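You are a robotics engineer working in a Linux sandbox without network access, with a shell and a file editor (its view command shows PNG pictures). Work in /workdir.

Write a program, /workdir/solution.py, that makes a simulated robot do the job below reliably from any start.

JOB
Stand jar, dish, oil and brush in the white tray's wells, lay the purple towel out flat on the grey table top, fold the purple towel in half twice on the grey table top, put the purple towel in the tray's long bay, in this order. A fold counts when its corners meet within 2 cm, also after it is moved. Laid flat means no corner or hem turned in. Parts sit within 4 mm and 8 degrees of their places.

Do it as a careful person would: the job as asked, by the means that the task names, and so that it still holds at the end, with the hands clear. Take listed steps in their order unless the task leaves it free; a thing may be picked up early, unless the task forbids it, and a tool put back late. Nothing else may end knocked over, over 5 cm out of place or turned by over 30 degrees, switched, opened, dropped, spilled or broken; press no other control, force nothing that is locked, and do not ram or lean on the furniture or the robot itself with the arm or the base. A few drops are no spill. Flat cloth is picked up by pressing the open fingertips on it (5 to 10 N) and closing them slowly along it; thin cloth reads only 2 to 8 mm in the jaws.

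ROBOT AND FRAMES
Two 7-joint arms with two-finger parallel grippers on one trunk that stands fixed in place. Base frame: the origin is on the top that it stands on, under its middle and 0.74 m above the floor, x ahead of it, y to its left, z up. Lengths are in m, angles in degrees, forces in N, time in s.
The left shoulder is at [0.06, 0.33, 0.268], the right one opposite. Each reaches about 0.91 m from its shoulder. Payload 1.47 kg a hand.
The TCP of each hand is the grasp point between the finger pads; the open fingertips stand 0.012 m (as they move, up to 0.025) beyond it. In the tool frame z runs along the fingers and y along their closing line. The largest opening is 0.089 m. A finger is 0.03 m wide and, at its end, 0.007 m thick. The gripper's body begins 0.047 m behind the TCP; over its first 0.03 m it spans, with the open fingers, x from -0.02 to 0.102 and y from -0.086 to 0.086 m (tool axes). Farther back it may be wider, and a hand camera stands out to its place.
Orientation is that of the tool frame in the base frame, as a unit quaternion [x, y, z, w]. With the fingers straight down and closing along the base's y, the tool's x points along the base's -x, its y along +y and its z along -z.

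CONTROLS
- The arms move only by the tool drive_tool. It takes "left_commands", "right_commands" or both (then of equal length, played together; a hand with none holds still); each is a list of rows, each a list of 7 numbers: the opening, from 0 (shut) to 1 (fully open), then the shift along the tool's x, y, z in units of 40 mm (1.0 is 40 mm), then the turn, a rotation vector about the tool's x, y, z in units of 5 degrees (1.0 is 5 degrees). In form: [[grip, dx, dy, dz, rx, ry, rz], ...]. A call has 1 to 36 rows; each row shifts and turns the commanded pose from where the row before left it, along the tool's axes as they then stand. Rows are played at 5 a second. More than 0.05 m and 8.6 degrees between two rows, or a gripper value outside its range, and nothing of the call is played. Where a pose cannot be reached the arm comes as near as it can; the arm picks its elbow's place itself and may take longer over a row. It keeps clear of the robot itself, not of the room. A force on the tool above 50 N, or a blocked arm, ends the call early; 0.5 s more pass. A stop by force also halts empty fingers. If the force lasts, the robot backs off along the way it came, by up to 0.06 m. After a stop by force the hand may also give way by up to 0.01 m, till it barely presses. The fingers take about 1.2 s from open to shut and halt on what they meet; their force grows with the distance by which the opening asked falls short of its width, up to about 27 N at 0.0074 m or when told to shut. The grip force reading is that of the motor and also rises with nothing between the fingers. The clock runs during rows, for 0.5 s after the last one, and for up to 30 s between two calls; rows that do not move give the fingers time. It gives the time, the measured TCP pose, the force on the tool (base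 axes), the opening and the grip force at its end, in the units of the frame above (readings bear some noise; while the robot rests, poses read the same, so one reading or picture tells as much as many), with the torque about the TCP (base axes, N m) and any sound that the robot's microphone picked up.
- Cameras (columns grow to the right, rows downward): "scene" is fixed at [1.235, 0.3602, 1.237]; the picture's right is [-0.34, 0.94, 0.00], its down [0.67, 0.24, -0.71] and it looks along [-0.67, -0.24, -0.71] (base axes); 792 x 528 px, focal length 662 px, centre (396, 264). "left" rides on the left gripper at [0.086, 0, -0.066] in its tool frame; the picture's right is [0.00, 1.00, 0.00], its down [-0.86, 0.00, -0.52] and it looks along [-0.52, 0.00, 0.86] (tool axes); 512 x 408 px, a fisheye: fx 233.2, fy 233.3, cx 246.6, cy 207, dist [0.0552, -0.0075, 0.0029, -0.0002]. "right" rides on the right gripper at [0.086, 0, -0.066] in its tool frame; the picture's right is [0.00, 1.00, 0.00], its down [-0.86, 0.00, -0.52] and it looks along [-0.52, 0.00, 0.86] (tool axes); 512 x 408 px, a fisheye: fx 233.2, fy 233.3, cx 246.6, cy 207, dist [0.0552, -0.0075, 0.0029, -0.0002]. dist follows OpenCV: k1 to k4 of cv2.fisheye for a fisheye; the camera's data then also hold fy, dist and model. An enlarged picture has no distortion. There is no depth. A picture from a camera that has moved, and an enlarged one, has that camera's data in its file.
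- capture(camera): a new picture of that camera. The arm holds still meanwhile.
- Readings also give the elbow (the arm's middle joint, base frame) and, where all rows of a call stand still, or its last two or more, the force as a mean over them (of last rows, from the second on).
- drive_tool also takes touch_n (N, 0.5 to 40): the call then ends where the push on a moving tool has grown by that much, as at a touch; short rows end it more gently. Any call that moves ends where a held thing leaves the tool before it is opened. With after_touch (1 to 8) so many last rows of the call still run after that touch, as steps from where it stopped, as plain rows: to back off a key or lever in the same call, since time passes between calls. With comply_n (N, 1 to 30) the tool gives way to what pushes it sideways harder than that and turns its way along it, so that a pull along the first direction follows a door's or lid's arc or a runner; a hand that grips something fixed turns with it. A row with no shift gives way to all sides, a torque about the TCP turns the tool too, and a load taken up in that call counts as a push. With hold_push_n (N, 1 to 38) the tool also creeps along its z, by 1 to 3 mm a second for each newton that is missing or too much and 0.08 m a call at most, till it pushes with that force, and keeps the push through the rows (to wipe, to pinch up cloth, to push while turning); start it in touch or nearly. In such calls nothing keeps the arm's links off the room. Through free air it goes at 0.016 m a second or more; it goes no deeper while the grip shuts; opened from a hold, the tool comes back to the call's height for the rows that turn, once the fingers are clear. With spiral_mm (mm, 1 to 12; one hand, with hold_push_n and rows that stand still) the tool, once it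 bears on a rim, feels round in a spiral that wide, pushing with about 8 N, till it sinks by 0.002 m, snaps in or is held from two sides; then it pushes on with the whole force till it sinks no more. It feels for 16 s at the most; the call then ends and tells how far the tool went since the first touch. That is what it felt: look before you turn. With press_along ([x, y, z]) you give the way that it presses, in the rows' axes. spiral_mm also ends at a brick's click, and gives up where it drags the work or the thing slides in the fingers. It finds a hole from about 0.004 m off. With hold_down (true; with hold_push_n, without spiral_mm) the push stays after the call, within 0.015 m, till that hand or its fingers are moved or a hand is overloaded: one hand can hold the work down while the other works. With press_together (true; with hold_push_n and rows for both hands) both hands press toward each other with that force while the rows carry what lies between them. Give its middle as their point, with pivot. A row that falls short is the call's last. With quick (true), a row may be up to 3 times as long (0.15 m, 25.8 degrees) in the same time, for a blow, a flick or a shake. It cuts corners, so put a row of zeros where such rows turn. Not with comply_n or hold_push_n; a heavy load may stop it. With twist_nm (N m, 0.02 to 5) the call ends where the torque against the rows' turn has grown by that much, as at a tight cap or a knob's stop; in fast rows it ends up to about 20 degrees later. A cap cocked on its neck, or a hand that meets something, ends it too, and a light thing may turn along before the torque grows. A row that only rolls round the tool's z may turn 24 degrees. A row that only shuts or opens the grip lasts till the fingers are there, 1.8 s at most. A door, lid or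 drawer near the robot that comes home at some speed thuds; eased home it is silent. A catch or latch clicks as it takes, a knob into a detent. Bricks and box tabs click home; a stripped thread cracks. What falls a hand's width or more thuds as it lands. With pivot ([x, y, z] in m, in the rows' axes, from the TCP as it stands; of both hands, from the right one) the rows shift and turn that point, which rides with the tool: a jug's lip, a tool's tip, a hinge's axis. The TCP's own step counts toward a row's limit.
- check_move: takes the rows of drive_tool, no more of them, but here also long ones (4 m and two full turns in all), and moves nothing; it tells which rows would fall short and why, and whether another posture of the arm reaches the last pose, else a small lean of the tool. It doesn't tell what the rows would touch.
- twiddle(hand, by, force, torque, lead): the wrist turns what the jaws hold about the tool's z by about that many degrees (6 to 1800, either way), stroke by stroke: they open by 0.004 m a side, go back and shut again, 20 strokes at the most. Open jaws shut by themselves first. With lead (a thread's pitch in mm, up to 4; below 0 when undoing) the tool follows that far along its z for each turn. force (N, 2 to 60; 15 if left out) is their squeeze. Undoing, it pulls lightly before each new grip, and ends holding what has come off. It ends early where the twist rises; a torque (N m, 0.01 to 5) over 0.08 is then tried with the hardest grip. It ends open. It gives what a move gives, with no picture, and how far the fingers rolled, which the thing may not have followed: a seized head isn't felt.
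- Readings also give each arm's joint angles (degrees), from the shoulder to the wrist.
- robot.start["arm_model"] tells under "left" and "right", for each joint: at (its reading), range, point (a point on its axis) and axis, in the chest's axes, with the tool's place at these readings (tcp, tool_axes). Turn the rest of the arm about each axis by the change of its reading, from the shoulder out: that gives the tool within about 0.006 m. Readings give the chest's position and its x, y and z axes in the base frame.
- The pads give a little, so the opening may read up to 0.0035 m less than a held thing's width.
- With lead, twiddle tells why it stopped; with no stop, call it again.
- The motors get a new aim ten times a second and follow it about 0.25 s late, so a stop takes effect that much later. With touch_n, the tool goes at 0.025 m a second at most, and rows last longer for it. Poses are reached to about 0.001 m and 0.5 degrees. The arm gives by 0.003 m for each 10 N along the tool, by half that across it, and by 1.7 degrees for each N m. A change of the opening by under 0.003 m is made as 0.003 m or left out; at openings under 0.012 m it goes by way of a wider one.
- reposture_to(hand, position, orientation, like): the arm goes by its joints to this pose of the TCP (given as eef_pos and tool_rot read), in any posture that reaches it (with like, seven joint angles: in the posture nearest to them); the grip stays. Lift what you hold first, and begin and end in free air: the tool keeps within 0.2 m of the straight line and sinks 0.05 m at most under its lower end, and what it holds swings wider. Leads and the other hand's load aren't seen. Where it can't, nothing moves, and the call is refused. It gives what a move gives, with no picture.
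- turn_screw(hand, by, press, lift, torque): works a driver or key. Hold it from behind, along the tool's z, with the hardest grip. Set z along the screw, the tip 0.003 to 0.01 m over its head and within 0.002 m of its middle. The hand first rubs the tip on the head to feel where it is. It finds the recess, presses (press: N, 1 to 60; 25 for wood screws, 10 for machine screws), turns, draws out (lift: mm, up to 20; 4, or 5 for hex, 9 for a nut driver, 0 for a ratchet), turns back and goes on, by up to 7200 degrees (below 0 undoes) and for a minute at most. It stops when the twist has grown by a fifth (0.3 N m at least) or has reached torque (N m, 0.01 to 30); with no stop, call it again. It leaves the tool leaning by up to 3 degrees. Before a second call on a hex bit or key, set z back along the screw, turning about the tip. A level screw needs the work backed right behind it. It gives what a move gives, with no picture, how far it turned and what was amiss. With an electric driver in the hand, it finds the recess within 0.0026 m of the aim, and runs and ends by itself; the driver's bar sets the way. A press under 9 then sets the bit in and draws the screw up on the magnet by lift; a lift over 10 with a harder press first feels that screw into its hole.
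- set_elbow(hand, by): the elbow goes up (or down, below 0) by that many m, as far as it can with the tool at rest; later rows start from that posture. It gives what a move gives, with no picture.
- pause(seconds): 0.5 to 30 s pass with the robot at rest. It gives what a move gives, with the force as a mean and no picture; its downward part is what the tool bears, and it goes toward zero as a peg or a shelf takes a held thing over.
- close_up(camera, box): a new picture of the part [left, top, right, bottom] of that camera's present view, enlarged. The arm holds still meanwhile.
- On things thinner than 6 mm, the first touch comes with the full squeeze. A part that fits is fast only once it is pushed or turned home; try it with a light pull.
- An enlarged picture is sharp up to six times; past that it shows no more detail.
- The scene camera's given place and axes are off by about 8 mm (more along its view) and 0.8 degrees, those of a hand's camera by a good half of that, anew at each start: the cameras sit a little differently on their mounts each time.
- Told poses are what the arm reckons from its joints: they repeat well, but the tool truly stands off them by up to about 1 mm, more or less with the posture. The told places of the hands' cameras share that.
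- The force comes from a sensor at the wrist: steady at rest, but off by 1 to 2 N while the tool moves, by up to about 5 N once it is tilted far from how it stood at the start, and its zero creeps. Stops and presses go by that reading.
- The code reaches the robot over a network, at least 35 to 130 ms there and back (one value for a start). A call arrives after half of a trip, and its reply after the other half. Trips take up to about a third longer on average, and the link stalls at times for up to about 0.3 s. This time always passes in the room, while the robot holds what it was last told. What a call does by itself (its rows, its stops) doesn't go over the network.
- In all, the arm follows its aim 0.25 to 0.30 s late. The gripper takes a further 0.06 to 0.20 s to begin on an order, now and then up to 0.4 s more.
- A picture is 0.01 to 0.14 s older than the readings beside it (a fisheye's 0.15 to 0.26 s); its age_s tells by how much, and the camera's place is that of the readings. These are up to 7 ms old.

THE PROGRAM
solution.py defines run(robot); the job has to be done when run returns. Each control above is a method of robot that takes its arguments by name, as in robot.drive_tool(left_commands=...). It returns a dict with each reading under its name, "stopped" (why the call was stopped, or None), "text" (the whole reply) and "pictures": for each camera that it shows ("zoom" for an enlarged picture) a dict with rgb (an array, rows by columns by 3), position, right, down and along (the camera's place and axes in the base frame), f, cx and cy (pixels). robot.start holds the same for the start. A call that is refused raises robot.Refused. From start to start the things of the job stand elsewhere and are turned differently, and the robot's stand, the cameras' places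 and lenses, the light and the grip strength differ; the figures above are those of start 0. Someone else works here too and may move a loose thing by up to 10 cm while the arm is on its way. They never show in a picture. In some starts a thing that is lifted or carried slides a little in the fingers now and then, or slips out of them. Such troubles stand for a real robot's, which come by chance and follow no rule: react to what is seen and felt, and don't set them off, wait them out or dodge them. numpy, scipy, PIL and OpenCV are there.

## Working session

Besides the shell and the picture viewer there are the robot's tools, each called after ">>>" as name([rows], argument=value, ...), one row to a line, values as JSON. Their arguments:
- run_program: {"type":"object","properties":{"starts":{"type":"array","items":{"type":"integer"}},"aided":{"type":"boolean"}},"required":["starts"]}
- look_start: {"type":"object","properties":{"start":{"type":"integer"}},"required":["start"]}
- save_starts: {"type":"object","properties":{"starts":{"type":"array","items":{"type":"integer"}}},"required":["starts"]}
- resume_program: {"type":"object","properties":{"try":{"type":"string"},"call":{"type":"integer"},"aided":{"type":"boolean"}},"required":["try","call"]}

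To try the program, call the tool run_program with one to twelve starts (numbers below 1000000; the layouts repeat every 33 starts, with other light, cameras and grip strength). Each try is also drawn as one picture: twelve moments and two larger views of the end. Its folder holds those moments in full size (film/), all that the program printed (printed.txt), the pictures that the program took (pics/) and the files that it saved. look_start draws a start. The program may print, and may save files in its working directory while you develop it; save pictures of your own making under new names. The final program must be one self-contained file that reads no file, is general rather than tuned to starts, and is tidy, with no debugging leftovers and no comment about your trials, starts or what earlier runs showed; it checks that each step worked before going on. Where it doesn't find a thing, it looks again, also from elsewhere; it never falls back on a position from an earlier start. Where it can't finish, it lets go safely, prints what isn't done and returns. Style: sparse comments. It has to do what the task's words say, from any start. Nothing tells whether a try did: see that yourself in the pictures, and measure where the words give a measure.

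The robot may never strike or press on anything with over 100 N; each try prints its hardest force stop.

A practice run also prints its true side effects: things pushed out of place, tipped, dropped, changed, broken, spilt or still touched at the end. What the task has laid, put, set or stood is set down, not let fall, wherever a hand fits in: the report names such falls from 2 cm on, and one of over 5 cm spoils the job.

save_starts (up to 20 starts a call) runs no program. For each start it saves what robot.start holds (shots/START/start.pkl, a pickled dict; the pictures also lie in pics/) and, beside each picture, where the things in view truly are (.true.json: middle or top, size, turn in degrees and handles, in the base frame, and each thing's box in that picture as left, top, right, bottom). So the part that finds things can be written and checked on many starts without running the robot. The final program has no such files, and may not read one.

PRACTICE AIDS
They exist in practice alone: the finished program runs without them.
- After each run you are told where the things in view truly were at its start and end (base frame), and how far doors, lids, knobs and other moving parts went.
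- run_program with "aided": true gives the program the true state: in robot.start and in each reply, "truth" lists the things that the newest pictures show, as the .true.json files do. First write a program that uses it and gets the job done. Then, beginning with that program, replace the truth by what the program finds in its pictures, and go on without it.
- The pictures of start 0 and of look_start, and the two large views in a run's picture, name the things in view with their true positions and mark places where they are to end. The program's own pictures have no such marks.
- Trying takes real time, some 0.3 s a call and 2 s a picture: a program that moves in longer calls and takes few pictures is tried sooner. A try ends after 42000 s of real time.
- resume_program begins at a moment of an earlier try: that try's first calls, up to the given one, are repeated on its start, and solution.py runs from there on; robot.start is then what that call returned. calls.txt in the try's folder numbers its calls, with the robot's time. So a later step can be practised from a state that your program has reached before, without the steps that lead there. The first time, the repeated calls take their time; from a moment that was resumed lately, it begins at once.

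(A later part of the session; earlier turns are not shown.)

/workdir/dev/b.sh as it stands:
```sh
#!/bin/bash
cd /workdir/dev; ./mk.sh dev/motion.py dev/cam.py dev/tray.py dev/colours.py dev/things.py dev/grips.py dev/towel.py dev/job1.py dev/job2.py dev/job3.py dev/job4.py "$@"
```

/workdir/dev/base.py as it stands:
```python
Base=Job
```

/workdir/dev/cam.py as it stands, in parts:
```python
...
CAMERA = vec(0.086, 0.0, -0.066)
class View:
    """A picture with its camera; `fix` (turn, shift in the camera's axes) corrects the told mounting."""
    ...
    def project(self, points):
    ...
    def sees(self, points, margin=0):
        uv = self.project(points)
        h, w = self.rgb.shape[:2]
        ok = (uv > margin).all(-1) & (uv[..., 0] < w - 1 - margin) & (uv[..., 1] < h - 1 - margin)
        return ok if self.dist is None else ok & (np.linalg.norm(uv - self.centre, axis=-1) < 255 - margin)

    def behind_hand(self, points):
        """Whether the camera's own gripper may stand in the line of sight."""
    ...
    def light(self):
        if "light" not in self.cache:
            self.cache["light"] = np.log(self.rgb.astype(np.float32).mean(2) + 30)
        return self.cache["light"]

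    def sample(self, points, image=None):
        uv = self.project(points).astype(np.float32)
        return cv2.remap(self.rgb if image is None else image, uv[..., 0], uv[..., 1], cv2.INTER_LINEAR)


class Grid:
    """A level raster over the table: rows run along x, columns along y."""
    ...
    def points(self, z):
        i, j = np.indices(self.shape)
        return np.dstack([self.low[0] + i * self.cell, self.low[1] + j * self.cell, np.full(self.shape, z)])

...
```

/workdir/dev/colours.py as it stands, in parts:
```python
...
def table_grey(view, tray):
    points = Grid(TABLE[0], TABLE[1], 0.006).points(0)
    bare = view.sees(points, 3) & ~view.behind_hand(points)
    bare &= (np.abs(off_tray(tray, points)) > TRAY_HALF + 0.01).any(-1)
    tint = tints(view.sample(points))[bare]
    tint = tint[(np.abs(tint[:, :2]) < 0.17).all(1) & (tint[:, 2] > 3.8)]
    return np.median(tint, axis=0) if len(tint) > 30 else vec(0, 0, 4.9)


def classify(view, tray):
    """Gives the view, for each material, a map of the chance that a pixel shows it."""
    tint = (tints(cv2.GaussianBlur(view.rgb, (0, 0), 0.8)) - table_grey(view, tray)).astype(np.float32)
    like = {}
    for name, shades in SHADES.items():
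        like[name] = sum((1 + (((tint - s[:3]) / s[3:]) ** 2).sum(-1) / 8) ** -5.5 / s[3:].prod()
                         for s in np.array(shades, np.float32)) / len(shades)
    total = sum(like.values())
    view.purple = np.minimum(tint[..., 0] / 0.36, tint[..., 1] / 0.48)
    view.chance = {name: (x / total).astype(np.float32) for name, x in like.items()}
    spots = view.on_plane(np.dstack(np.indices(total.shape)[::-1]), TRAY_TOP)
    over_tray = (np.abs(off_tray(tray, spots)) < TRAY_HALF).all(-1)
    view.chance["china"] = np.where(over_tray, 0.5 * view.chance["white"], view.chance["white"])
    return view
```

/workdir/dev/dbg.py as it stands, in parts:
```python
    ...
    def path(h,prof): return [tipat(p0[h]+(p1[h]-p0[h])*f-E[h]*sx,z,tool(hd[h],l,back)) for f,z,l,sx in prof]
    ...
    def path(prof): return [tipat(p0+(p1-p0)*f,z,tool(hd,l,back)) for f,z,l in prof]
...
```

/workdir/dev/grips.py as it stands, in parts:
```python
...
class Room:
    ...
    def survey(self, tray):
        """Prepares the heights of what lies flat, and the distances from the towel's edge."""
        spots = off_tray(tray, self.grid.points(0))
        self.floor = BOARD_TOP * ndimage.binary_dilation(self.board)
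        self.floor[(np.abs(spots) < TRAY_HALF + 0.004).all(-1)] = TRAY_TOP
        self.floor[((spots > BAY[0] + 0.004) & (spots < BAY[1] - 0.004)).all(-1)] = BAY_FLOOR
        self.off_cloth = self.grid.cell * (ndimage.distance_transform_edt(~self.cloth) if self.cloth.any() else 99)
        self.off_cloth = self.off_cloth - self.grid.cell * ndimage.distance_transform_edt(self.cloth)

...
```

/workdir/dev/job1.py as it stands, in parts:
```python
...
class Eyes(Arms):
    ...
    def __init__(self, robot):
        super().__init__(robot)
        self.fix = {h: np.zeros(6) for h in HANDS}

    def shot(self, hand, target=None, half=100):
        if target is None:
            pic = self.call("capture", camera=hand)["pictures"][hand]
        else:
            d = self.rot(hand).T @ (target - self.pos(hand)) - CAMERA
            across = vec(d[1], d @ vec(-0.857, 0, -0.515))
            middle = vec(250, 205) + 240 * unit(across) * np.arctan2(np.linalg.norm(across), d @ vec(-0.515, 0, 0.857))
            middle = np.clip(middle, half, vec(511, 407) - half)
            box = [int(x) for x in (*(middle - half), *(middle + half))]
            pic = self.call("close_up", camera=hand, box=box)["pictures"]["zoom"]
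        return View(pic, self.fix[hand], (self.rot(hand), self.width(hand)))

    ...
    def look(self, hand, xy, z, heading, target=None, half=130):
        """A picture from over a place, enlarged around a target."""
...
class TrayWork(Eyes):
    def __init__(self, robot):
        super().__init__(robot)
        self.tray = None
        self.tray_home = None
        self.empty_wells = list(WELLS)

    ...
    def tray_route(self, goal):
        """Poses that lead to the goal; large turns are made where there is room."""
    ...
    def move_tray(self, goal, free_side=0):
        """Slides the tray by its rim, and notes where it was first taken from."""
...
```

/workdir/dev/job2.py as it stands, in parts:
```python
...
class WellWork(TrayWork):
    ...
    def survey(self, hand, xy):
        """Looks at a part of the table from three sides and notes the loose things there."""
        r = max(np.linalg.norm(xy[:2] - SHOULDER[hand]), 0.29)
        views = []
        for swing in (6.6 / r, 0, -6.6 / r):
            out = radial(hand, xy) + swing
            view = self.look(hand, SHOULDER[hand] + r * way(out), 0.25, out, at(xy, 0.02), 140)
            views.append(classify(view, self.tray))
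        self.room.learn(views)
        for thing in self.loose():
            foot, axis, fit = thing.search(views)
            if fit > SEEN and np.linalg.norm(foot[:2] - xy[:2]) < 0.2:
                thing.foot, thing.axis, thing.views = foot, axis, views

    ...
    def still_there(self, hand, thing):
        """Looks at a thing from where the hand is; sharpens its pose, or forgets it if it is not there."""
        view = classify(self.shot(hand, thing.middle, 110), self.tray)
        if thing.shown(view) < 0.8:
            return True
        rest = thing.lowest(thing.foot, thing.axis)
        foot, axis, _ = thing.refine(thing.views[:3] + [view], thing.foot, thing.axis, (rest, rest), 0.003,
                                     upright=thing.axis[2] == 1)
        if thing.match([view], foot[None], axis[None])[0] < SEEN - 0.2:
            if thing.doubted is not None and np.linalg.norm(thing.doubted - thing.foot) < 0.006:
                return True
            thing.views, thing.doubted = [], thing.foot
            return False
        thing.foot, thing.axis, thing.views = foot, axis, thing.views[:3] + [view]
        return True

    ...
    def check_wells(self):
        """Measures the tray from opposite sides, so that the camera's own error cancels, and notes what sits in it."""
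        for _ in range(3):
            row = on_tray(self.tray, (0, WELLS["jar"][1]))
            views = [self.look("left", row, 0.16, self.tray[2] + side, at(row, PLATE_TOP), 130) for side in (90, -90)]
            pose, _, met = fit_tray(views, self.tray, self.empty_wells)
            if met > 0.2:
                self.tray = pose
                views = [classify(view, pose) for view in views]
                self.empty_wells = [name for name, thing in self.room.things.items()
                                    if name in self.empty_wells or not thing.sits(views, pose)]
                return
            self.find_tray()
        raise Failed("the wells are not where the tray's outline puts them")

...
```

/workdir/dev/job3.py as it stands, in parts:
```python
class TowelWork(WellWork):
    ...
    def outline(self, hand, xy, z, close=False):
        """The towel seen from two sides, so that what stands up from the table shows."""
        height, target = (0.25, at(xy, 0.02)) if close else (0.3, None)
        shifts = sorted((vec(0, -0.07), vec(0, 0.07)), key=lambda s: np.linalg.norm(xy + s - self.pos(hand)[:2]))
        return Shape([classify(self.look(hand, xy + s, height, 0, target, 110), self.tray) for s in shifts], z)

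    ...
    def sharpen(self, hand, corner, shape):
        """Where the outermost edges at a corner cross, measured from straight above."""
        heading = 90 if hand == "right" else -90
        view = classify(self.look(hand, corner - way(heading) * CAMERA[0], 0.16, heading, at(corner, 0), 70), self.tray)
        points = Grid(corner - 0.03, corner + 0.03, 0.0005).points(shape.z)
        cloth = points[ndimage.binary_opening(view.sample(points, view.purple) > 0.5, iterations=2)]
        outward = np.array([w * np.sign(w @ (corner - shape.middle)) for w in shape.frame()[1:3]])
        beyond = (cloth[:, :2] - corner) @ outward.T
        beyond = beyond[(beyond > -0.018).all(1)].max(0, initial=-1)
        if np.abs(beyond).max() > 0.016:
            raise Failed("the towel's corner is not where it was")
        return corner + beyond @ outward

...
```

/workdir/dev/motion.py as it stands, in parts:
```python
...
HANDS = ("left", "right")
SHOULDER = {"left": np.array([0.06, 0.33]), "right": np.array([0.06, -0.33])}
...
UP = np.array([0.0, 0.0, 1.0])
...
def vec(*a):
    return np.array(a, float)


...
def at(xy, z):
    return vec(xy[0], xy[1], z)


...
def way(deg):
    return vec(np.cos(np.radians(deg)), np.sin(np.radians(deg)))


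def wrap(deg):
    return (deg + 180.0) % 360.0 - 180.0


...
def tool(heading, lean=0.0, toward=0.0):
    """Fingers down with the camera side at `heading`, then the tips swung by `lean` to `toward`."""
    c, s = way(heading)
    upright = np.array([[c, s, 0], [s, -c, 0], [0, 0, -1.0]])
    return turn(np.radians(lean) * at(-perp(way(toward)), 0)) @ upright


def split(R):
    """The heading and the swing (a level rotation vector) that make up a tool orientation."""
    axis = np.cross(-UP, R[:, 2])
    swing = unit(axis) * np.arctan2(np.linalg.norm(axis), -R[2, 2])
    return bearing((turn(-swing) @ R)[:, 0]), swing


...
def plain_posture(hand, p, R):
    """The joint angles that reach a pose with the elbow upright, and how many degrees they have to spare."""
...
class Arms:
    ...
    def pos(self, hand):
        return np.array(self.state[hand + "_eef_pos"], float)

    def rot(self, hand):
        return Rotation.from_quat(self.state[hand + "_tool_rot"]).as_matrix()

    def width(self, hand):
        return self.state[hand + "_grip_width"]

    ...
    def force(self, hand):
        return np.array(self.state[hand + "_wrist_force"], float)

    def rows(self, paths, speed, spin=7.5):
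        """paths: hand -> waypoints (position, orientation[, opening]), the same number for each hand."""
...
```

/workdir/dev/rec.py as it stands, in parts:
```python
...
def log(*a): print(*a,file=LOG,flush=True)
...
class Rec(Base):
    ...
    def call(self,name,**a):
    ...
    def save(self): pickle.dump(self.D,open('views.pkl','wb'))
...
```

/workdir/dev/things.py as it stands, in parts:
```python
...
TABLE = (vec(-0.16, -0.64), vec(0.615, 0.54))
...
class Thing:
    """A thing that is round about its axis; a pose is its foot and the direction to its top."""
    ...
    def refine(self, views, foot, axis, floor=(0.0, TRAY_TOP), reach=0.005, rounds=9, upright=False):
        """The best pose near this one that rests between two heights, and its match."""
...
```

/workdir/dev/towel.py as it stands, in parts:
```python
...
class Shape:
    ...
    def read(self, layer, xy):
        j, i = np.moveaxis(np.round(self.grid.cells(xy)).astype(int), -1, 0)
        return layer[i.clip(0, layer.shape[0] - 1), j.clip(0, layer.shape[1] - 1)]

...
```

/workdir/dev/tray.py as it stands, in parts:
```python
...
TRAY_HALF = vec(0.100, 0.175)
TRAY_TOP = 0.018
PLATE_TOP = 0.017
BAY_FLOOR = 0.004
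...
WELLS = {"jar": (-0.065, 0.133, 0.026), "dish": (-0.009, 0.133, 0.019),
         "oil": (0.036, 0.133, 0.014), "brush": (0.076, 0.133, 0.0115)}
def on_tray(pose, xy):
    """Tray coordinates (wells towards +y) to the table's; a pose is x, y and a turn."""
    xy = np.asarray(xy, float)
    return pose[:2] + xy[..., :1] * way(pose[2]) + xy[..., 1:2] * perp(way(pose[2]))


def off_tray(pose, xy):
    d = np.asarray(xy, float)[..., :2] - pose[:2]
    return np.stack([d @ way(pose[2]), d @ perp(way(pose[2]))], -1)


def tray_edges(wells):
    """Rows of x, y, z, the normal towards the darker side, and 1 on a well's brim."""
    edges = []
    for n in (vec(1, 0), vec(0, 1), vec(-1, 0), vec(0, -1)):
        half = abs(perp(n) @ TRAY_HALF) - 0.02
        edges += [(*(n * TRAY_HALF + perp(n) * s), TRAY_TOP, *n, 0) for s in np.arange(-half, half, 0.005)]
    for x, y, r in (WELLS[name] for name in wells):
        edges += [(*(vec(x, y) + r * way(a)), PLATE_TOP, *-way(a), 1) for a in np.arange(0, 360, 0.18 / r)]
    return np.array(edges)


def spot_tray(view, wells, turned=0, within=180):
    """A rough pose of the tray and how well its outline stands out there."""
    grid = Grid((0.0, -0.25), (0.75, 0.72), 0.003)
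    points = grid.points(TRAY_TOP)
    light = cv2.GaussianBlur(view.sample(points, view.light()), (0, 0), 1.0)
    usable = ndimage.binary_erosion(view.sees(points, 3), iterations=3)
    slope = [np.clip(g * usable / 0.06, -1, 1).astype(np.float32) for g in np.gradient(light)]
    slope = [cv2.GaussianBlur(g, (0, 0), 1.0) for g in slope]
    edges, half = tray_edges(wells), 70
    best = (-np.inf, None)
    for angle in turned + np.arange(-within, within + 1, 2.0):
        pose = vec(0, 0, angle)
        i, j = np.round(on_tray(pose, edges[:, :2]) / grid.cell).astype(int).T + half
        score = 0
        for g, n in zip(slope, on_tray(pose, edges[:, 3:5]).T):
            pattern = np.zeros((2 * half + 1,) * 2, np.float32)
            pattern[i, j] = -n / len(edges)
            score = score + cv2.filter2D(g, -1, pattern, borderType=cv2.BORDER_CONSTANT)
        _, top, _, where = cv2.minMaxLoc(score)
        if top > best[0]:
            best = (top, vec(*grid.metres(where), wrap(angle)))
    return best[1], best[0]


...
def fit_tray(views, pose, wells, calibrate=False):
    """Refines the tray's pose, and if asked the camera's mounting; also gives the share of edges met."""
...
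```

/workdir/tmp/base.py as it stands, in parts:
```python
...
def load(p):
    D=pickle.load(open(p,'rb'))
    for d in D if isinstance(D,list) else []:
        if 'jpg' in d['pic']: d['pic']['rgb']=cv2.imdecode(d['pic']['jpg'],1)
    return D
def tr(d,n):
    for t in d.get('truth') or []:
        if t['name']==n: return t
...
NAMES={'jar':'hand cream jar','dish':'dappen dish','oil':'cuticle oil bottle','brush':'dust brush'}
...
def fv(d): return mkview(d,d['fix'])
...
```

```bash
cd /workdir && cat tmp/base.py tmp/tv.py; cat > tmp/tr.py <<'E'
import sys; sys.path.insert(0,'/workdir/tmp')
exec(open('/workdir/tmp/base.py').read())
import pickle,glob
for d in sys.argv[1:]:
    D=pickle.load(open('/workdir/runs/%s/views.pkl'%d,'rb'))
    out=[]
    for k,e in enumerate(D[:-1]):
        if e['cam']=='left' and e['pic'].get('model')=='fisheye' and e['n']>270:
            t=[t for t in e['truth'] if t['name']=='manicure tray']
            if t: out.append('%d:%s%.0f'%(e['n'],np.round((D[k+1]['tray'][:2]-t[0]['centre'][:2])*1000).astype(int).tolist(),D[k+1]['tray'][2]))
    print(d,*out[:24])
E
python3 tmp/tr.py 060_start15 060_start17 060_start21 060_start1
```

```text
import pickle,glob,sys,time
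exec(open('/workdir/dev/motion.py').read()); exec(open('/workdir/dev/cam.py').read())
np.set_printoptions(precision=4, suppress=True, linewidth=200)
def load(p):
    D=pickle.load(open(p,'rb'))
    for d in D if isinstance(D,list) else []:
        if 'jpg' in d['pic']: d['pic']['rgb']=cv2.imdecode(d['pic']['jpg'],1)
    return D
def tr(d,n):
    for t in d.get('truth') or []:
        if t['name']==n: return t
exec(open('/workdir/dev/tray.py').read())
def mkview(d,fix=np.zeros(6)):
    h=d['cam']; S=d['state']
    return View(d['pic'],fix,None if h=='scene' else (Rotation.from_quat(S[h+'_tool_rot']).as_matrix(),S[h+'_grip_width']))
NAMES={'jar':'hand cream jar','dish':'dappen dish','oil':'cuticle oil bottle','brush':'dust brush'}
def truths(D):
    T={}
    for d in D:
        for t in d.get('truth') or []: T.setdefault(t['name'],t)
    return T
def fv(d): return mkview(d,d['fix'])
exec(open('/workdir/dev/colours.py').read()); exec(open('/workdir/dev/things.py').read())
TRAY0=vec(0.39,0.25,0)
exec(open('/workdir/dev/grips.py').read())
AM=load('/workdir/shots/0/start.pkl')['arm_model']
def fk(h,j):
    m=AM[h]; R=np.eye(3); t=np.zeros(3); pts=[]
    for a0,a,pt,ax in zip(m['at'],j,m['point'],m['axis']):
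        pt=np.array(pt); pts.append(R@pt+t+vec(0,0,0.268)); Q=turn(np.radians(a-a0)*np.array(ax)); t=t+R@(pt-Q@pt); R=R@Q
    return np.array(pts+[R@np.array(m['tcp'])+t+vec(0,0,0.268)])
exec(open('/workdir/dev/towel.py').read())
# usage: tv.py rundir [tags] [cols] [scale] [from n] [to n] ; draws towel views with outline and true corners
exec(open('/workdir/tmp/base.py').read())
def arg(i,d): return type(d)(sys.argv[i]) if len(sys.argv)>i else d
ims=[]
for r in arg(1,'').split(','):
  for d in load('/workdir/runs/%s/views.pkl'%r):
    if d['tag'] in arg(2,'towel').split(',') and arg(5,0)<=d['n']<=arg(6,99999):
        v=mkview(d,d['fix'] if d['fix'] is not None else np.zeros(6)); im=np.ascontiguousarray(v.rgb[...,::-1]); T=tr(d,'purple towel')
        if T:
            for k,p in enumerate(v.project(np.array(T['own_corners']))):
                p=tuple(p.clip(-999,999).astype(int).tolist()); cv2.circle(im,p,2,(0,255,255),-1); cv2.putText(im,str(k),(p[0]+3,p[1]-3),0,0.5,(0,255,255),1)
        im=cv2.resize(im,(int(512*arg(4,0.75)),int(408*arg(4,0.75))),interpolation=cv2.INTER_AREA); cv2.putText(im,'%s %d %s'%(r[9:],d['n'],d['cam']),(3,14),0,0.5,(0,255,0),1); ims.append(im)
c=arg(3,5)
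while len(ims)%c: ims.append(ims[0]*0)
cv2.imwrite('/workdir/tmp/a.jpg',np.vstack([np.hstack(ims[i:i+c]) for i in range(0,len(ims),c)]))
060_start15 277:[-89, 18]-90 286:[1, 0]-90 445:[-62, -151]5 457:[0, -1]5 469:[5, -65]5 481:[-2, 14]5 493:[3, -48]5 505:[1, -1]5 517:[5, -63]5 529:[-1, -2]5 555:[7, -63]5 567:[-2, 15]5 579:[5, -45]5 591:[0, -1]5 603:[6, -63]5 615:[-1, 15]5 627:[5, -48]5 639:[0, -2]5 665:[6, -65]5 677:[-2, 16]5 689:[5, -45]5 701:[0, 1]5 713:[5, -62]5 725:[-1, 16]5
060_start17 278:[0, 0]-90 437:[-62, -156]3 449:[0, -1]3 461:[3, -60]3 473:[0, 0]3 485:[5, -59]3 497:[0, -2]3 509:[4, -62]3 521:[0, -2]3 547:[4, -62]3 559:[0, 0]3 571:[4, -60]3 583:[1, -1]3 595:[4, -62]3 607:[0, -1]3 619:[4, -62]3 631:[0, -1]3 657:[3, -59]3 669:[0, -1]3 681:[5, -60]3 693:[0, 0]3 705:[4, -60]3 717:[-1, -1]3 729:[4, -61]3
060_start21 306:[1, 0]1 321:[10, 158]-90 333:[1, 0]-90 517:[-42, -140]0 529:[1, -1]0 558:[1, 82]0 561:[1, 82]0 564:[1, 82]0 574:[1, 82]0 577:[1, 82]0 598:[1, -1]0 601:[1, -1]0 604:[1, -1]0 614:[1, -1]0 617:[1, -1]0 636:[0, 0]-0 639:[0, 0]-0 642:[0, 0]-0
060_start1 277:[0, -1]-0 293:[10, 161]-90 305:[0, -2]-90 489:[-51, -143]2 501:[-1, -2]1 529:[-1, -3]1 532:[-1, -3]1 535:[-1, -3]1 565:[-28, 42]7 577:[0, -3]7 606:[0, -2]7 609:[0, -2]7 612:[0, -2]7 621:[45, -7]128 633:[-1, 3]128 645:[0, -2]128 648:[0, -2]128 651:[0, -2]128
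```

```bash
cd /workdir && cat > tmp/tp.py <<'E'
# usage: tp.py run:n ... ; shows a view with the found tray
exec(open('/workdir/tmp/base.py').read())
ims=[]
for a in sys.argv[1:]:
    r,n=a.split(':'); D=load('/workdir/runs/%s/views.pkl'%r); k=[i for i,d in enumerate(D) if d['n']>=int(n)][0]; d=D[k]; v=fv(d)
    im=np.ascontiguousarray(v.rgb[...,::-1]); pose,score=spot_tray(v,[],d['tray'][2],80); p2,_,met=fit_tray([v],pose,[]); print(a,d['n'],pose,score,p2,met,tr(d,'manicure tray')['centre'])
    e=tray_edges([]); 
    for p in v.project(np.column_stack([on_tray(p2,e[:,:2]),e[:,2]])): cv2.circle(im,tuple(p.astype(int).tolist()),1,(0,0,255),-1)
    ims.append(cv2.resize(im,(512,408)))
cv2.imwrite('/workdir/tmp/a.jpg',np.hstack(ims))
E
python3 tmp/tp.py 060_start15:469 060_start17:461 060_start21:558
```

```text
060_start15:469 469 [0.345  0.356  4.5462] 0.5605480670928955 [0.344  0.3492 4.4637] 0.7925531914893617 [0.345, 0.333, 0.009]
060_start17:461 461 [0.351  0.323  3.1599] 0.5204143524169922 [0.3473 0.3243 3.5898] 0.9574468085106383 [0.347, 0.324, 0.009]
060_start21:558 558 [0.372  0.359  2.0618] 0.4059383273124695 [0.3708 0.36   0.0207] 0.6648936170212766 [0.37, 0.278, 0.009]
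```

View /workdir/tmp/a.jpg

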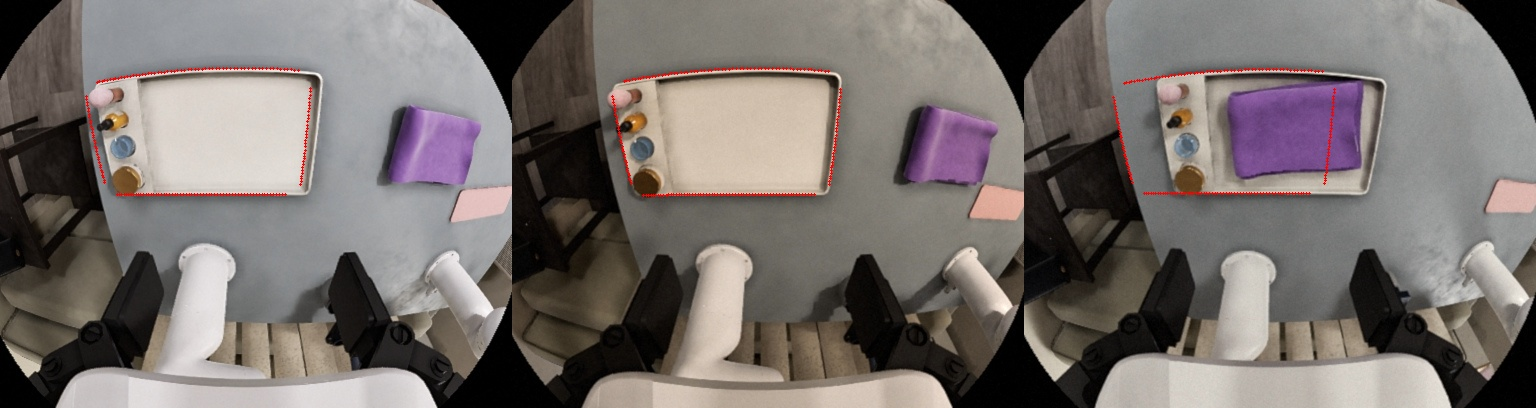

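```bash
cd /workdir && cat > tmp/mkts.py <<'E'
exec(open('/workdir/tmp/base.py').read())
S=[]
for r in sorted(sum((glob.glob('/workdir/runs/%s*'%a) for a in sys.argv[1:]),[])):
    try: D=pickle.load(open(r+'/views.pkl','rb'))
    except Exception as e: continue
    last=None; T={}
    for d in D:
        for t in d['truth'] or []: T[t['name']]=t
        t=tr(d,'manicure tray')
        if d['cam']=='left' and d['pic'].get('model')=='fisheye' and t and d['state']['left_eef_pos'][2]>0.29 and (d['fix'].any() or d['tray'] is None):
            pose=vec(*t['centre'][:2],t['turn'] if 'turn' in t else t['yaw'])
            wells=[n for n in WELLS if NAMES[n] not in T or np.abs(off_tray(pose,T[NAMES[n]]['centre'])-WELLS[n][:2]).max()>0.01]
            tw=T.get('purple towel'); key=(tuple(np.round(pose[:2],2)),len(wells),tw and round(tw['centre'][1],1))
            if key not in [s['key'] for s in S if s['run']==r[14:]]: S.append(dict(d,pose=pose,wells=wells,key=key,run=r[14:]))
pickle.dump(S,open('/workdir/tmp/trayset.pkl','wb')); print(len(S),t.keys())
E
python3 tmp/mkts.py 060 042; ls -la tmp/trayset.pkl; cat > tmp/tw.py <<'E'
exec(open('/workdir/tmp/base.py').read())
S=load('/workdir/tmp/trayset.pkl'); S=[s for s in S if not s['wells']]; ims=[]
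for d in S[3::len(S)//8][:8]:
    v=classify(fv(d),d['pose']); g=Grid((0.1,-0.05),(0.7,0.65),0.003); P=g.points(TRAY_TOP)
    L=v.sample(P,v.light()); on=v.sees(P,3)&~v.behind_hand(P)&(P[...,:2]<TABLE[1]).all(-1); lev=np.median(L[on])
    ims.append(np.vstack([v.sample(P)[...,::-1]]+[np.repeat((x*255).astype(np.uint8)[...,None],3,2) for x in (v.sample(P,v.chance['white']),v.sample(P,v.chance['table']),np.clip((L-lev)/0.4,0,1))]))
cv2.imwrite('/workdir/tmp/a.jpg',np.hstack(ims))
E
python3 tmp/tw.py
```

```text
118 dict_keys(['name', 'centre', 'size', 'yaw', 'tilt', 'foot_top_z'])
-rw-r--r-- 1 agent agent 49430166 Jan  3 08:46 tmp/trayset.pkl
```

View /workdir/tmp/a.jpg

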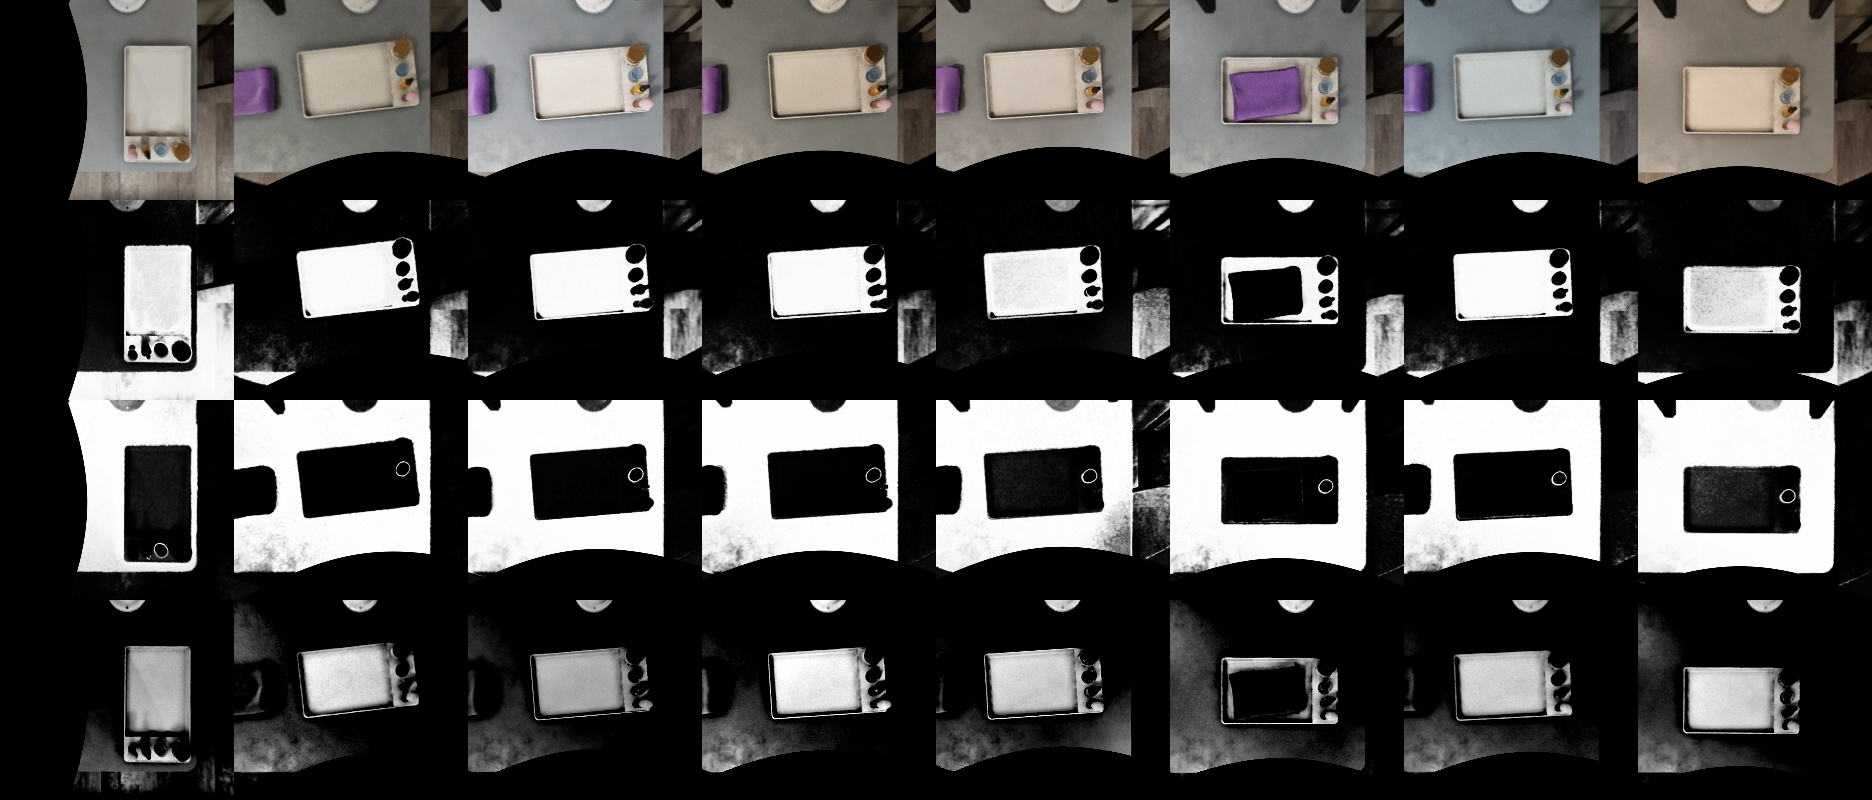

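```bash
cd /workdir && python3 - <<'E'
p='dev/tray.py'; s=open(p).read()
old=s[s.index('    light = cv2.GaussianBlur(view.sample(points, view.light())'):s.index('        _, top, _, where = cv2.minMaxLoc(score)')]
new='''    usable = ndimage.binary_erosion(view.sees(points, 3), iterations=3)
    edges, half, cues = tray_edges(wells), 70, []
    for image, shown in ((view.light(), edges), (-0.4 * view.chance["table"], edges[edges[:, 5] == 0])):
        slope = np.gradient(cv2.GaussianBlur(view.sample(points, image), (0, 0), 1.0))
        cues += [(cv2.GaussianBlur(np.clip(g * usable / 0.06, -1, 1).astype(np.float32), (0, 0), 1.0), shown, k)
                 for k, g in enumerate(slope)]
    best = (-np.inf, None)
    for angle in turned + np.arange(-within, within + 1, 2.0):
        pose, score = vec(0, 0, angle), 0
        for slope, shown, k in cues:
            i, j = np.round(on_tray(pose, shown[:, :2]) / grid.cell).astype(int).T + half
            pattern = np.zeros((2 * half + 1,) * 2, np.float32)
            pattern[i, j] = -on_tray(pose, shown[:, 3:5])[:, k] * (1 + shown[:, 5]) / 2 / len(edges)
            score = score + cv2.filter2D(slope, -1, pattern, borderType=cv2.BORDER_CONSTANT)
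'''
s=s.replace(old,new); open(p,'w').write(s)
p='dev/colours.py'; s=open(p).read()
s=s.replace('''    bare &= (np.abs(off_tray(tray, points)) > TRAY_HALF + 0.01).any(-1)''','''    bare &= ~over_tray(tray, points, 0.01)''')
s=s.replace('''    over_tray = (np.abs(off_tray(tray, spots)) < TRAY_HALF).all(-1)
    view.chance["china"] = np.where(over_tray, 0.5 * view.chance["white"], view.chance["white"])''','''    view.chance["china"] = np.where(over_tray(tray, spots), 0.5 * view.chance["white"], view.chance["white"])''')
open(p,'w').write(s)
p='dev/tray.py'; s=open(p).read()
s=s.replace('''def tray_edges(wells):''','''def over_tray(pose, points, margin=0.0):
    if pose is None:
        return np.zeros(points.shape[:-1], bool)
    return (np.abs(off_tray(pose, points)) < TRAY_HALF + margin).all(-1)


def tray_edges(wells):''')
open(p,'w').write(s)
p='dev/grips.py'; s=open(p).read()
s=s.replace('self.floor[(np.abs(spots) < TRAY_HALF + 0.004).all(-1)] = TRAY_TOP','self.floor[over_tray(tray, self.grid.points(0), 0.004)] = TRAY_TOP')
open(p,'w').write(s)
# classify every picture once, in shot()
p='dev/job1.py'; s=open(p).read()
s=s.replace('return View(pic, self.fix[hand], (self.rot(hand), self.width(hand)))','return classify(View(pic, self.fix[hand], (self.rot(hand), self.width(hand))), self.tray)')
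s=s.replace('''        self.fix = {h: np.zeros(6) for h in HANDS}
''','''        self.fix = {h: np.zeros(6) for h in HANDS}
        self.tray = None
''').replace('''        self.tray = None
        self.tray_home = None''','''        self.tray_home = None''')
open(p,'w').write(s)
p='dev/job2.py'; s=open(p).read()
s=s.replace('''            view = self.look(hand, SHOULDER[hand] + r * way(out), 0.25, out, at(xy, 0.02), 140)
            views.append(classify(view, self.tray))''','''            views.append(self.look(hand, SHOULDER[hand] + r * way(out), 0.25, out, at(xy, 0.02), 140))''')
s=s.replace('classify(self.shot(hand, thing.middle, 110), self.tray)','self.shot(hand, thing.middle, 110)').replace('''                views = [classify(view, pose) for view in views]
''','')
open(p,'w').write(s)
p='dev/job3.py'; s=open(p).read()
s=s.replace('classify(self.look(hand, xy + s, height, 0, target, 110), self.tray)','self.look(hand, xy + s, height, 0, target, 110)')
s=s.replace('classify(self.look(hand, corner - way(heading) * CAMERA[0], 0.16, heading, at(corner, 0), 70), self.tray)','self.look(hand, corner - way(heading) * CAMERA[0], 0.16, heading, at(corner, 0), 70)')
open(p,'w').write(s)
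E
grep -n classify dev/job[1-5].py; cat > tmp/te.py <<'E'
exec(open('/workdir/tmp/base.py').read())
S=load('/workdir/tmp/trayset.pkl'); R=[]; t0=time.time()
for d in S:
    v=classify(fv(d),d['tray']); w=d['wells']
    p,sc=spot_tray(v,w,*(() if len(w)>2 else (d['pose'][2],80))); q,_,met=fit_tray([v],p,w)
    e=off_tray(d['pose'],q[:2])*1000; e0=off_tray(d['pose'],p[:2])*1000; R.append((sc,met,*e,d['fix'].any()))
    if np.abs(e).max()>(3 if d['fix'].any() else 12) or sc<0.5 or (met<0.6 and d['fix'].any()) or abs(wrap(q[2]-d['pose'][2]))>2: print(d['run'],d['n'],d['tag'],len(w),'%.2f %.2f'%(sc,met),e0.round(),e.round(),round(wrap(q[2]-d['pose'][2])))
print(len(R),(time.time()-t0)/len(R))
E
python3 tmp/te.py
```

```text
dev/job1.py:29:        return classify(View(pic, self.fix[hand], (self.rot(hand), self.width(hand))), self.tray)
118 2.3617770510204767
```

```bash
cd /workdir && cat > tmp/ws.py <<'E'
exec(open('/workdir/tmp/base.py').read())
ims=[]
for r in sorted(glob.glob('/workdir/runs/%s*'%sys.argv[1])):
    D=[d for d in load(r+'/views.pkl') if d['tag']=='wells' and d['pic'].get('model')!='fisheye']; a,b=D[-2:]
    t=tr(b,'manicure tray') or tr(a,'manicure tray'); V=[classify(fv(d),d['tray']) for d in (a,b)]; pose,_,met=fit_tray(V,a['tray'],[]); o=[]
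    for n in WELLS:
        th=Thing(n); seat=at(on_tray(pose,WELLS[n][:2]),BAY_FLOOR); th.hidden_below=PLATE_TOP
        foot,_,fit=th.refine(V,seat,UP,(BAY_FLOOR,TRAY_TOP),0.004,upright=True); o.append('%.2f %s'%(fit,((foot-seat)*1000).round()))
    print(r[-7:],'%.2f'%met,*o,table_grey(V[0],pose),table_grey(V[1],pose))
    if r.endswith(sys.argv[2]): ims=[cv2.resize(v.rgb[...,::-1],(400,400)) for v in V]
cv2.imwrite('/workdir/tmp/a.jpg',np.hstack(ims))
E
python3 tmp/ws.py 060 23
```

```text
_start1 0.32 0.69 [ 0. -0.  0.] 0.42 [1. 0. 0.] 0.34 [0. 1. 0.] 0.47 [-1.  0.  2.] [ 0.     -0.0478  4.7533] [ 0.     -0.0435  4.82  ]
start13 0.51 0.71 [1. 0. 0.] 0.25 [ 0. -0.  0.] -0.35 [-6. 21.  0.] -0.59 [-26.   1.   0.] [-0.0072 -0.0066  4.8701] [-0.0073 -0.0063  4.9224]
start15 0.49 0.73 [1. 1. 0.] 0.25 [0. 1. 0.] 0.31 [1. 1. 0.] 0.08 [-0.  2.  0.] [-0.0167  0.0197  5.0259] [-0.0175  0.0221  5.1079]
start17 0.39 0.71 [0. 1. 0.] 0.38 [-0.  1.  0.] 0.26 [-0.  1.  0.] 0.29 [2. 1. 2.] [ 0.0303 -0.0606  4.7812] [ 0.0267 -0.0551  4.7731]
start18 0.41 0.67 [ 2. -2.  0.] 0.37 [ 1. -1.  0.] 0.22 [ 0. -2.  0.] 0.50 [ 0. -1.  2.] [-0.0445  0.      4.7387] [-0.0453  0.      4.8308]
_start2 0.47 0.56 [-0.  0.  0.] 0.32 [-1.  0.  1.] 0.31 [-1.  0.  0.] 0.48 [-1. -0.  2.] [ 0.0405 -0.0485  4.9807] [ 0.0397 -0.0462  4.9854]
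start20 0.49 0.62 [2. 1. 0.] 0.26 [0. 0. 0.] 0.32 [-0.  2.  0.] 0.15 [1. 2. 2.] [-0.0237 -0.0339  4.9415] [-0.0094 -0.0285  4.979 ]
start21 0.48 0.73 [-0.  1.  0.] 0.31 [0. 1. 0.] 0.26 [1. 1. 0.] 0.18 [-0.  1.  2.] [-0.0129  0.      4.9028] [-0.0143  0.      4.9077]
start23 0.40 0.64 [1. 0. 0.] 0.35 [2. 0. 0.] 0.26 [ 2. -0.  0.] 0.35 [-20.  -1.   0.] [-0.0762  0.0274  4.9848] [-0.0703  0.0248  5.0533]
_start4 0.36 0.50 [3. 0. 0.] 0.22 [2. 0. 0.] 0.29 [1. 0. 0.] 0.17 [ 1. -0.  2.] [ 0.     -0.0348  4.7331] [-0.0067 -0.029   4.9367]
_start5 0.48 0.50 [ 2. -1.  0.] 0.27 [ 2. -2.  0.] 0.27 [ 1. -2.  0.] 0.42 [ 1. -2.  1.] [ 0.0641 -0.0982  4.9057] [ 0.0669 -0.09    5.0133]
_start6 0.39 0.59 [ 2. -2.  0.] 0.33 [ 2. -2.  0.] 0.22 [ 1. -2.  0.] 0.45 [ 1. -1.  1.] [ 0.0135 -0.0827  4.9782] [ 0.0186 -0.0839  5.087 ]
```

View /workdir/tmp/a.jpg

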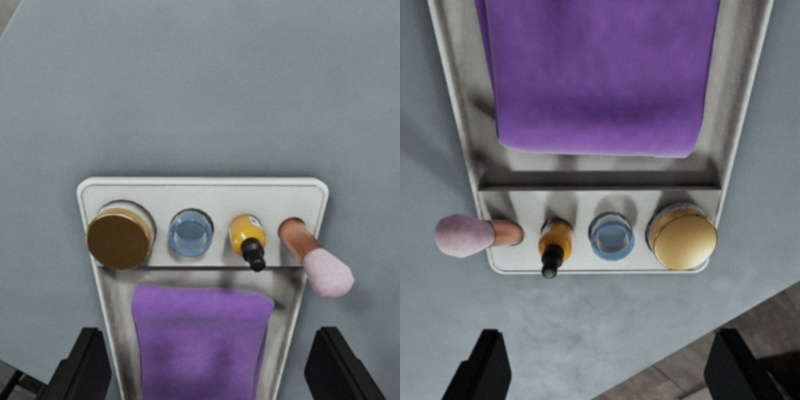

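```bash
cd /workdir && cat > tmp/bt.py <<'E'
# per run: offsets (mm, tray frame) and tilts of the seated things whenever they change
exec(open('/workdir/tmp/base.py').read())
for r in sorted(glob.glob('/workdir/runs/%s*'%sys.argv[1])):
    D=pickle.load(open(r+'/views.pkl','rb')); last={}; o=[]
    for d in D:
        t=tr(d,'manicure tray')
        if not t: continue
        pose=vec(*t['centre'][:2],t['yaw'])
        for n in WELLS:
            b=tr(d,NAMES[n])
            if b:
                e=(off_tray(pose,b['centre'])-WELLS[n][:2])*1000
                if np.abs(e).max()<25 and abs(b['tilt']-last.get(n,0))>1.5: last[n]=b['tilt']; o.append('%s@%d %s t%d'%(n,d['n'],e.round(),b['tilt']))
    print(r[14:],*o)
E
python3 tmp/bt.py 060; grep -E "^(wells|tray|!!)" runs/060_start23/log.txt | cut -c1-140 | tail -14
```

```text
060_start1 brush@277 [-0.  3.] t5 brush@286 [1. 1.] t0
060_start13
060_start15 brush@250 [-0.  2.] t2 brush@258 [-1.  2.] t0
060_start17 brush@250 [-2.  2.] t4 brush@259 [1. 1.] t0
060_start18 brush@331 [-2.  2.] t2 brush@339 [0. 2.] t0
060_start2 brush@252 [-1.  2.] t2 brush@260 [-1.  2.] t0
060_start20
060_start21
060_start23 brush@665 [10. -9.] t28
060_start4 brush@282 [-1.  2.] t3 brush@291 [1. 2.] t0
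060_start5
060_start6
wells [282 551s 10m] [ 0.3971  0.2611 -0.3779] empty ['brush'] | oil e[0, -1, 0] tilt 0/0
wells [311 621s 11m] [ 0.3997  0.2593 -0.8028] empty [] | brush e[1, 0, 0] tilt 0/0
tray [327 651s 12m] [  0.4133   0.4197 -90.1096] from None
!! failed [577 1059s 24m] stow_towel the tray would not go to its place @ ['stow_towel', 'move_tray', 'tagged', 'move_tray']
tray [608 1103s 24m] [0.3525 0.2762 2.7494] from None
tray [665 1191s 27m] [   0.3398    0.3334 -132.524 ] from None
wells [683 1210s 28m] [   0.336     0.3367 -132.6428] empty ['jar', 'dish', 'oil', 'brush']
!! failed [683 1210s 28m] tidy_up not in its well: jar, dish, oil, brush @ ['tidy_up']
tray [688 1218s 28m] [   0.3397    0.3333 -132.5324] from None
wells [706 1238s 28m] [   0.3398    0.3332 -132.5591] empty ['jar', 'dish', 'oil', 'brush']
!! failed [706 1238s 28m] tidy_up not in its well: jar, dish, oil, brush @ ['tidy_up']
tray [711 1246s 28m] [   0.3399    0.3336 -132.5104] from None
wells [729 1266s 29m] [   0.3399    0.333  -132.5683] empty ['jar', 'dish', 'oil', 'brush']
!! failed [729 1266s 29m] tidy_up not in its well: jar, dish, oil, brush @ ['tidy_up']
```

```bash
cd /workdir && python3 - <<'E'
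exec(open('/workdir/tmp/base.py').read())
D=pickle.load(open('runs/060_start23/views.pkl','rb'))
for d in D:
    b=tr(d,'dust brush'); t=tr(d,'manicure tray')
    if 625<d['n']<690: print(d['n'],d['tag'],t and (t['centre'],t['yaw']),b and (b['centre'],b['tilt']),d['state']['left_eef_pos'],d['tray'])
E
sed -n '646,666p' runs/060_start23/calls.txt | cut -c1-200
```

```text
637  ([0.352, 0.277, 0.009], 3.0) ([0.422, 0.415, 0.042], 0) [0.3526, 0.2761, 0.3008] [0.3525 0.2762 2.7494]
640 towel ([0.352, 0.277, 0.009], 3.0) ([0.422, 0.415, 0.042], 0) [0.3541, 0.3103, 0.2998] [0.3523 0.276  2.8045]
643 towel ([0.352, 0.277, 0.009], 3.0) ([0.422, 0.415, 0.042], 0) [0.3542, 0.1703, 0.2996] [0.3523 0.276  2.8045]
646 towel ([0.352, 0.277, 0.009], 3.0) ([0.422, 0.415, 0.042], 0) [0.3588, 0.1734, 0.2503] [0.3523 0.276  2.8045]
649 towel ([0.352, 0.277, 0.009], 3.0) ([0.422, 0.415, 0.042], 0) [0.3583, 0.3132, 0.2497] [0.3523 0.276  2.8045]
652 tray ([0.352, 0.277, 0.009], 3.0) ([0.422, 0.415, 0.042], 0) [0.3524, 0.2768, 0.3001] [0.3523 0.276  2.8045]
665 tray ([0.34, 0.334, 0.009], -133.0) ([0.372, 0.187, 0.042], 28) [0.351, 0.3333, 0.2999] [   0.3364    0.3333 -133.3138]
668 towel ([0.34, 0.334, 0.009], -133.0) ([0.372, 0.187, 0.042], 28) [0.3454, 0.2823, 0.2996] [   0.3398    0.3334 -132.524 ]
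671 towel ([0.34, 0.334, 0.009], -133.0) ([0.372, 0.187, 0.042], 28) [0.3307, 0.4346, 0.2995] [   0.3398    0.3334 -132.524 ]
674 towel ([0.34, 0.334, 0.009], -133.0) ([0.372, 0.187, 0.042], 28) [0.3315, 0.4324, 0.2506] [   0.3398    0.3334 -132.524 ]
677 towel ([0.34, 0.334, 0.009], -133.0) ([0.372, 0.187, 0.042], 28) [0.3458, 0.2791, 0.2505] [   0.3398    0.3334 -132.524 ]
680 wells ([0.34, 0.334, 0.009], -133.0) ([0.372, 0.187, 0.042], 28) [0.4375, 0.2434, 0.1597] [   0.3398    0.3334 -132.524 ]
683 wells ([0.34, 0.334, 0.009], -133.0) ([0.372, 0.187, 0.042], 28) [0.4377, 0.2436, 0.1595] [   0.3398    0.3334 -132.524 ]
688 tray ([0.34, 0.334, 0.009], -133.0) ([0.372, 0.187, 0.042], 28) [0.3497, 0.3368, 0.3001] [   0.336     0.3367 -132.6428]
646 1156.2 s close_up
647 1157.9 s reposture_to
648 1158.7 s drive_tool
649 1158.8 s close_up
650 1160.3 s reposture_to
651 1161.1 s drive_tool
652 1161.2 s capture
653 1166.0 s reposture_to
654 1167.1 s drive_tool
655 1169.5 s drive_tool
656 1171.1 s drive_tool
657 1178.9 s drive_tool
658 1181.5 s drive_tool
659 1183.6 s drive_tool
660 1185.0 s drive_tool
661 1186.0 s drive_tool
662 1188.6 s reposture_to
663 1190.0 s drive_tool
664 1190.8 s drive_tool
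665 1190.9 s capture
666 1193.2 s reposture_to
```

```bash
cd /workdir && cat > dev/e33.py <<'E'
def run(robot):
    A=Rec(robot)
    try:
        A.fix['left']=FIX; A.tray=vec(0.3523,0.276,2.8); A.empty_wells=[]
        play=A.play
        def slow(rows,**k):
            r=play(rows,**k)
            o=A.call('close_up',camera='scene',box=[330,200,600,420]); b=A.T['dust brush']; t=A.T['manicure tray']
            log(len(rows['left']),A.pos('left'),'hd %.0f'%split(A.rot('left'))[0],np.round(A.force('left'),1),np.round(A.state['left_joint angles']),A.state['left_elbow'],b['centre'],b['tilt'],t['centre'],t['yaw'],t['tilt'])
            return r
        A.play=slow
        A.move_tray(vec(0.3364,0.3333,-133.3138),SIDE)
    except Exception: log(traceback.format_exc())
    finally: A.save()
E
grep "calibrated" runs/060_start23/log.txt; python3 - <<'E'
exec(open('/workdir/tmp/base.py').read()); exec(open('/workdir/dev/job1.py').read())
D=pickle.load(open('runs/060_start23/views.pkl','rb')); d=[d for d in D if d['n']==649][0]; print(off_tray(d['tray'],tr(d,'purple towel')['centre']))
A=TrayWork.__new__(TrayWork); A.tray=vec(0.3523,0.276,2.8); route=A.tray_route(vec(0.3364,0.3333,-133.3)); print(len(route))
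for side in (1,-1):
  for along in (-0.03,-0.07,0.03):
    for flip in (90,-90):
        path = [(at(on_tray(q, (side * 0.0977, along)), 0.031), tool(q[2] + flip)) for q in route]
        spare = np.minimum.accumulate([plain_posture("left", *q)[1] for q in path]); print(side,along,flip,int(np.sum(spare>0)),spare[-1].round())
E
```

```text
calibrated [16 26s 0m] left array([-0.0032,  0.0079, -0.0003, -0.0075, -0.0024, -0.0083])
calibrated [29 50s 1m] right array([ 0.0073,  0.0001, -0.0014,  0.0037, -0.0006,  0.004 ])
[ 0.0011 -0.0331]
43
1 -0.03 90 40 -7.0
1 -0.03 -90 29 -10.0
1 -0.07 90 37 -14.0
1 -0.07 -90 30 -14.0
1 0.03 90 43 3.0
1 0.03 -90 29 -10.0
-1 -0.03 90 0 -3.0
-1 -0.03 -90 0 -8.0
-1 -0.07 90 43 0.0
-1 -0.07 -90 22 -8.0
-1 0.03 90 0 -7.0
-1 0.03 -90 0 -8.0
```

```bash
cd /workdir && echo "FIX=vec(-0.0032,0.0079,-0.0003,-0.0075,-0.0024,-0.0083); SIDE=-1" > dev/v2.py && dev/b.sh dev/base.py dev/rec.py dev/e33.py dev/v2.py
```

```text
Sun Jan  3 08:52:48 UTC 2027
```

>>> resume_program(try="060_start23", call=649, aided=true)

```text
start 23: the program ran to its end; ended at 1191 s after 26 calls; force stops 0; side effects: none; picture: runs/061_start23/film.png
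truly, at the start (base frame, m): manicure tray middle [0.336, 0.333, 0.009], turned -133.0 degrees; hand cream jar middle [0.214, -0.5, 0.024], turned 14.0 degrees; dappen dish middle [0.262, -0.411, 0.021], turned 94.0 degrees; cuticle oil bottle middle [0.354, -0.372, 0.014], turned 106.0 degrees; dust brush middle [0.314, -0.533, 0.013], turned -176.0 degrees; purple towel middle [0.467, -0.36, 0.022], its own corners [[0.369, -0.312, 0.028], [0.578, -0.29, 0.004], [0.5, -0.469, 0.003], [0.442, -0.289, 0.006]], 27% lying open; grey table top top [0.225, -0.05, 0.0], turned 90.0 degrees; tray's long bay top [0.31, 0.358, 0.004], turned -133.0 degrees
truly, at the end (base frame, m): manicure tray middle [0.339, 0.334, 0.009], turned -132.0 degrees; hand cream jar middle [0.483, 0.293, 0.023], turned -122.0 degrees; dappen dish middle [0.446, 0.25, 0.019], turned -25.0 degrees; cuticle oil bottle middle [0.415, 0.217, 0.042], turned -3.0 degrees; dust brush middle [0.388, 0.187, 0.042], turned 67.0 degrees; purple towel middle [0.315, 0.356, 0.016], its own corners [[0.292, 0.467, 0.027], [0.289, 0.471, 0.011], [0.277, 0.47, 0.013], [0.279, 0.468, 0.007]], 29% lying open; grey table top top [0.225, -0.05, 0.0], turned 90.0 degrees; tray's long bay top [0.312, 0.358, 0.004], turned -132.0 degrees; care board middle [0.259, -0.372, 0.003], turned 94.0 degrees
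```

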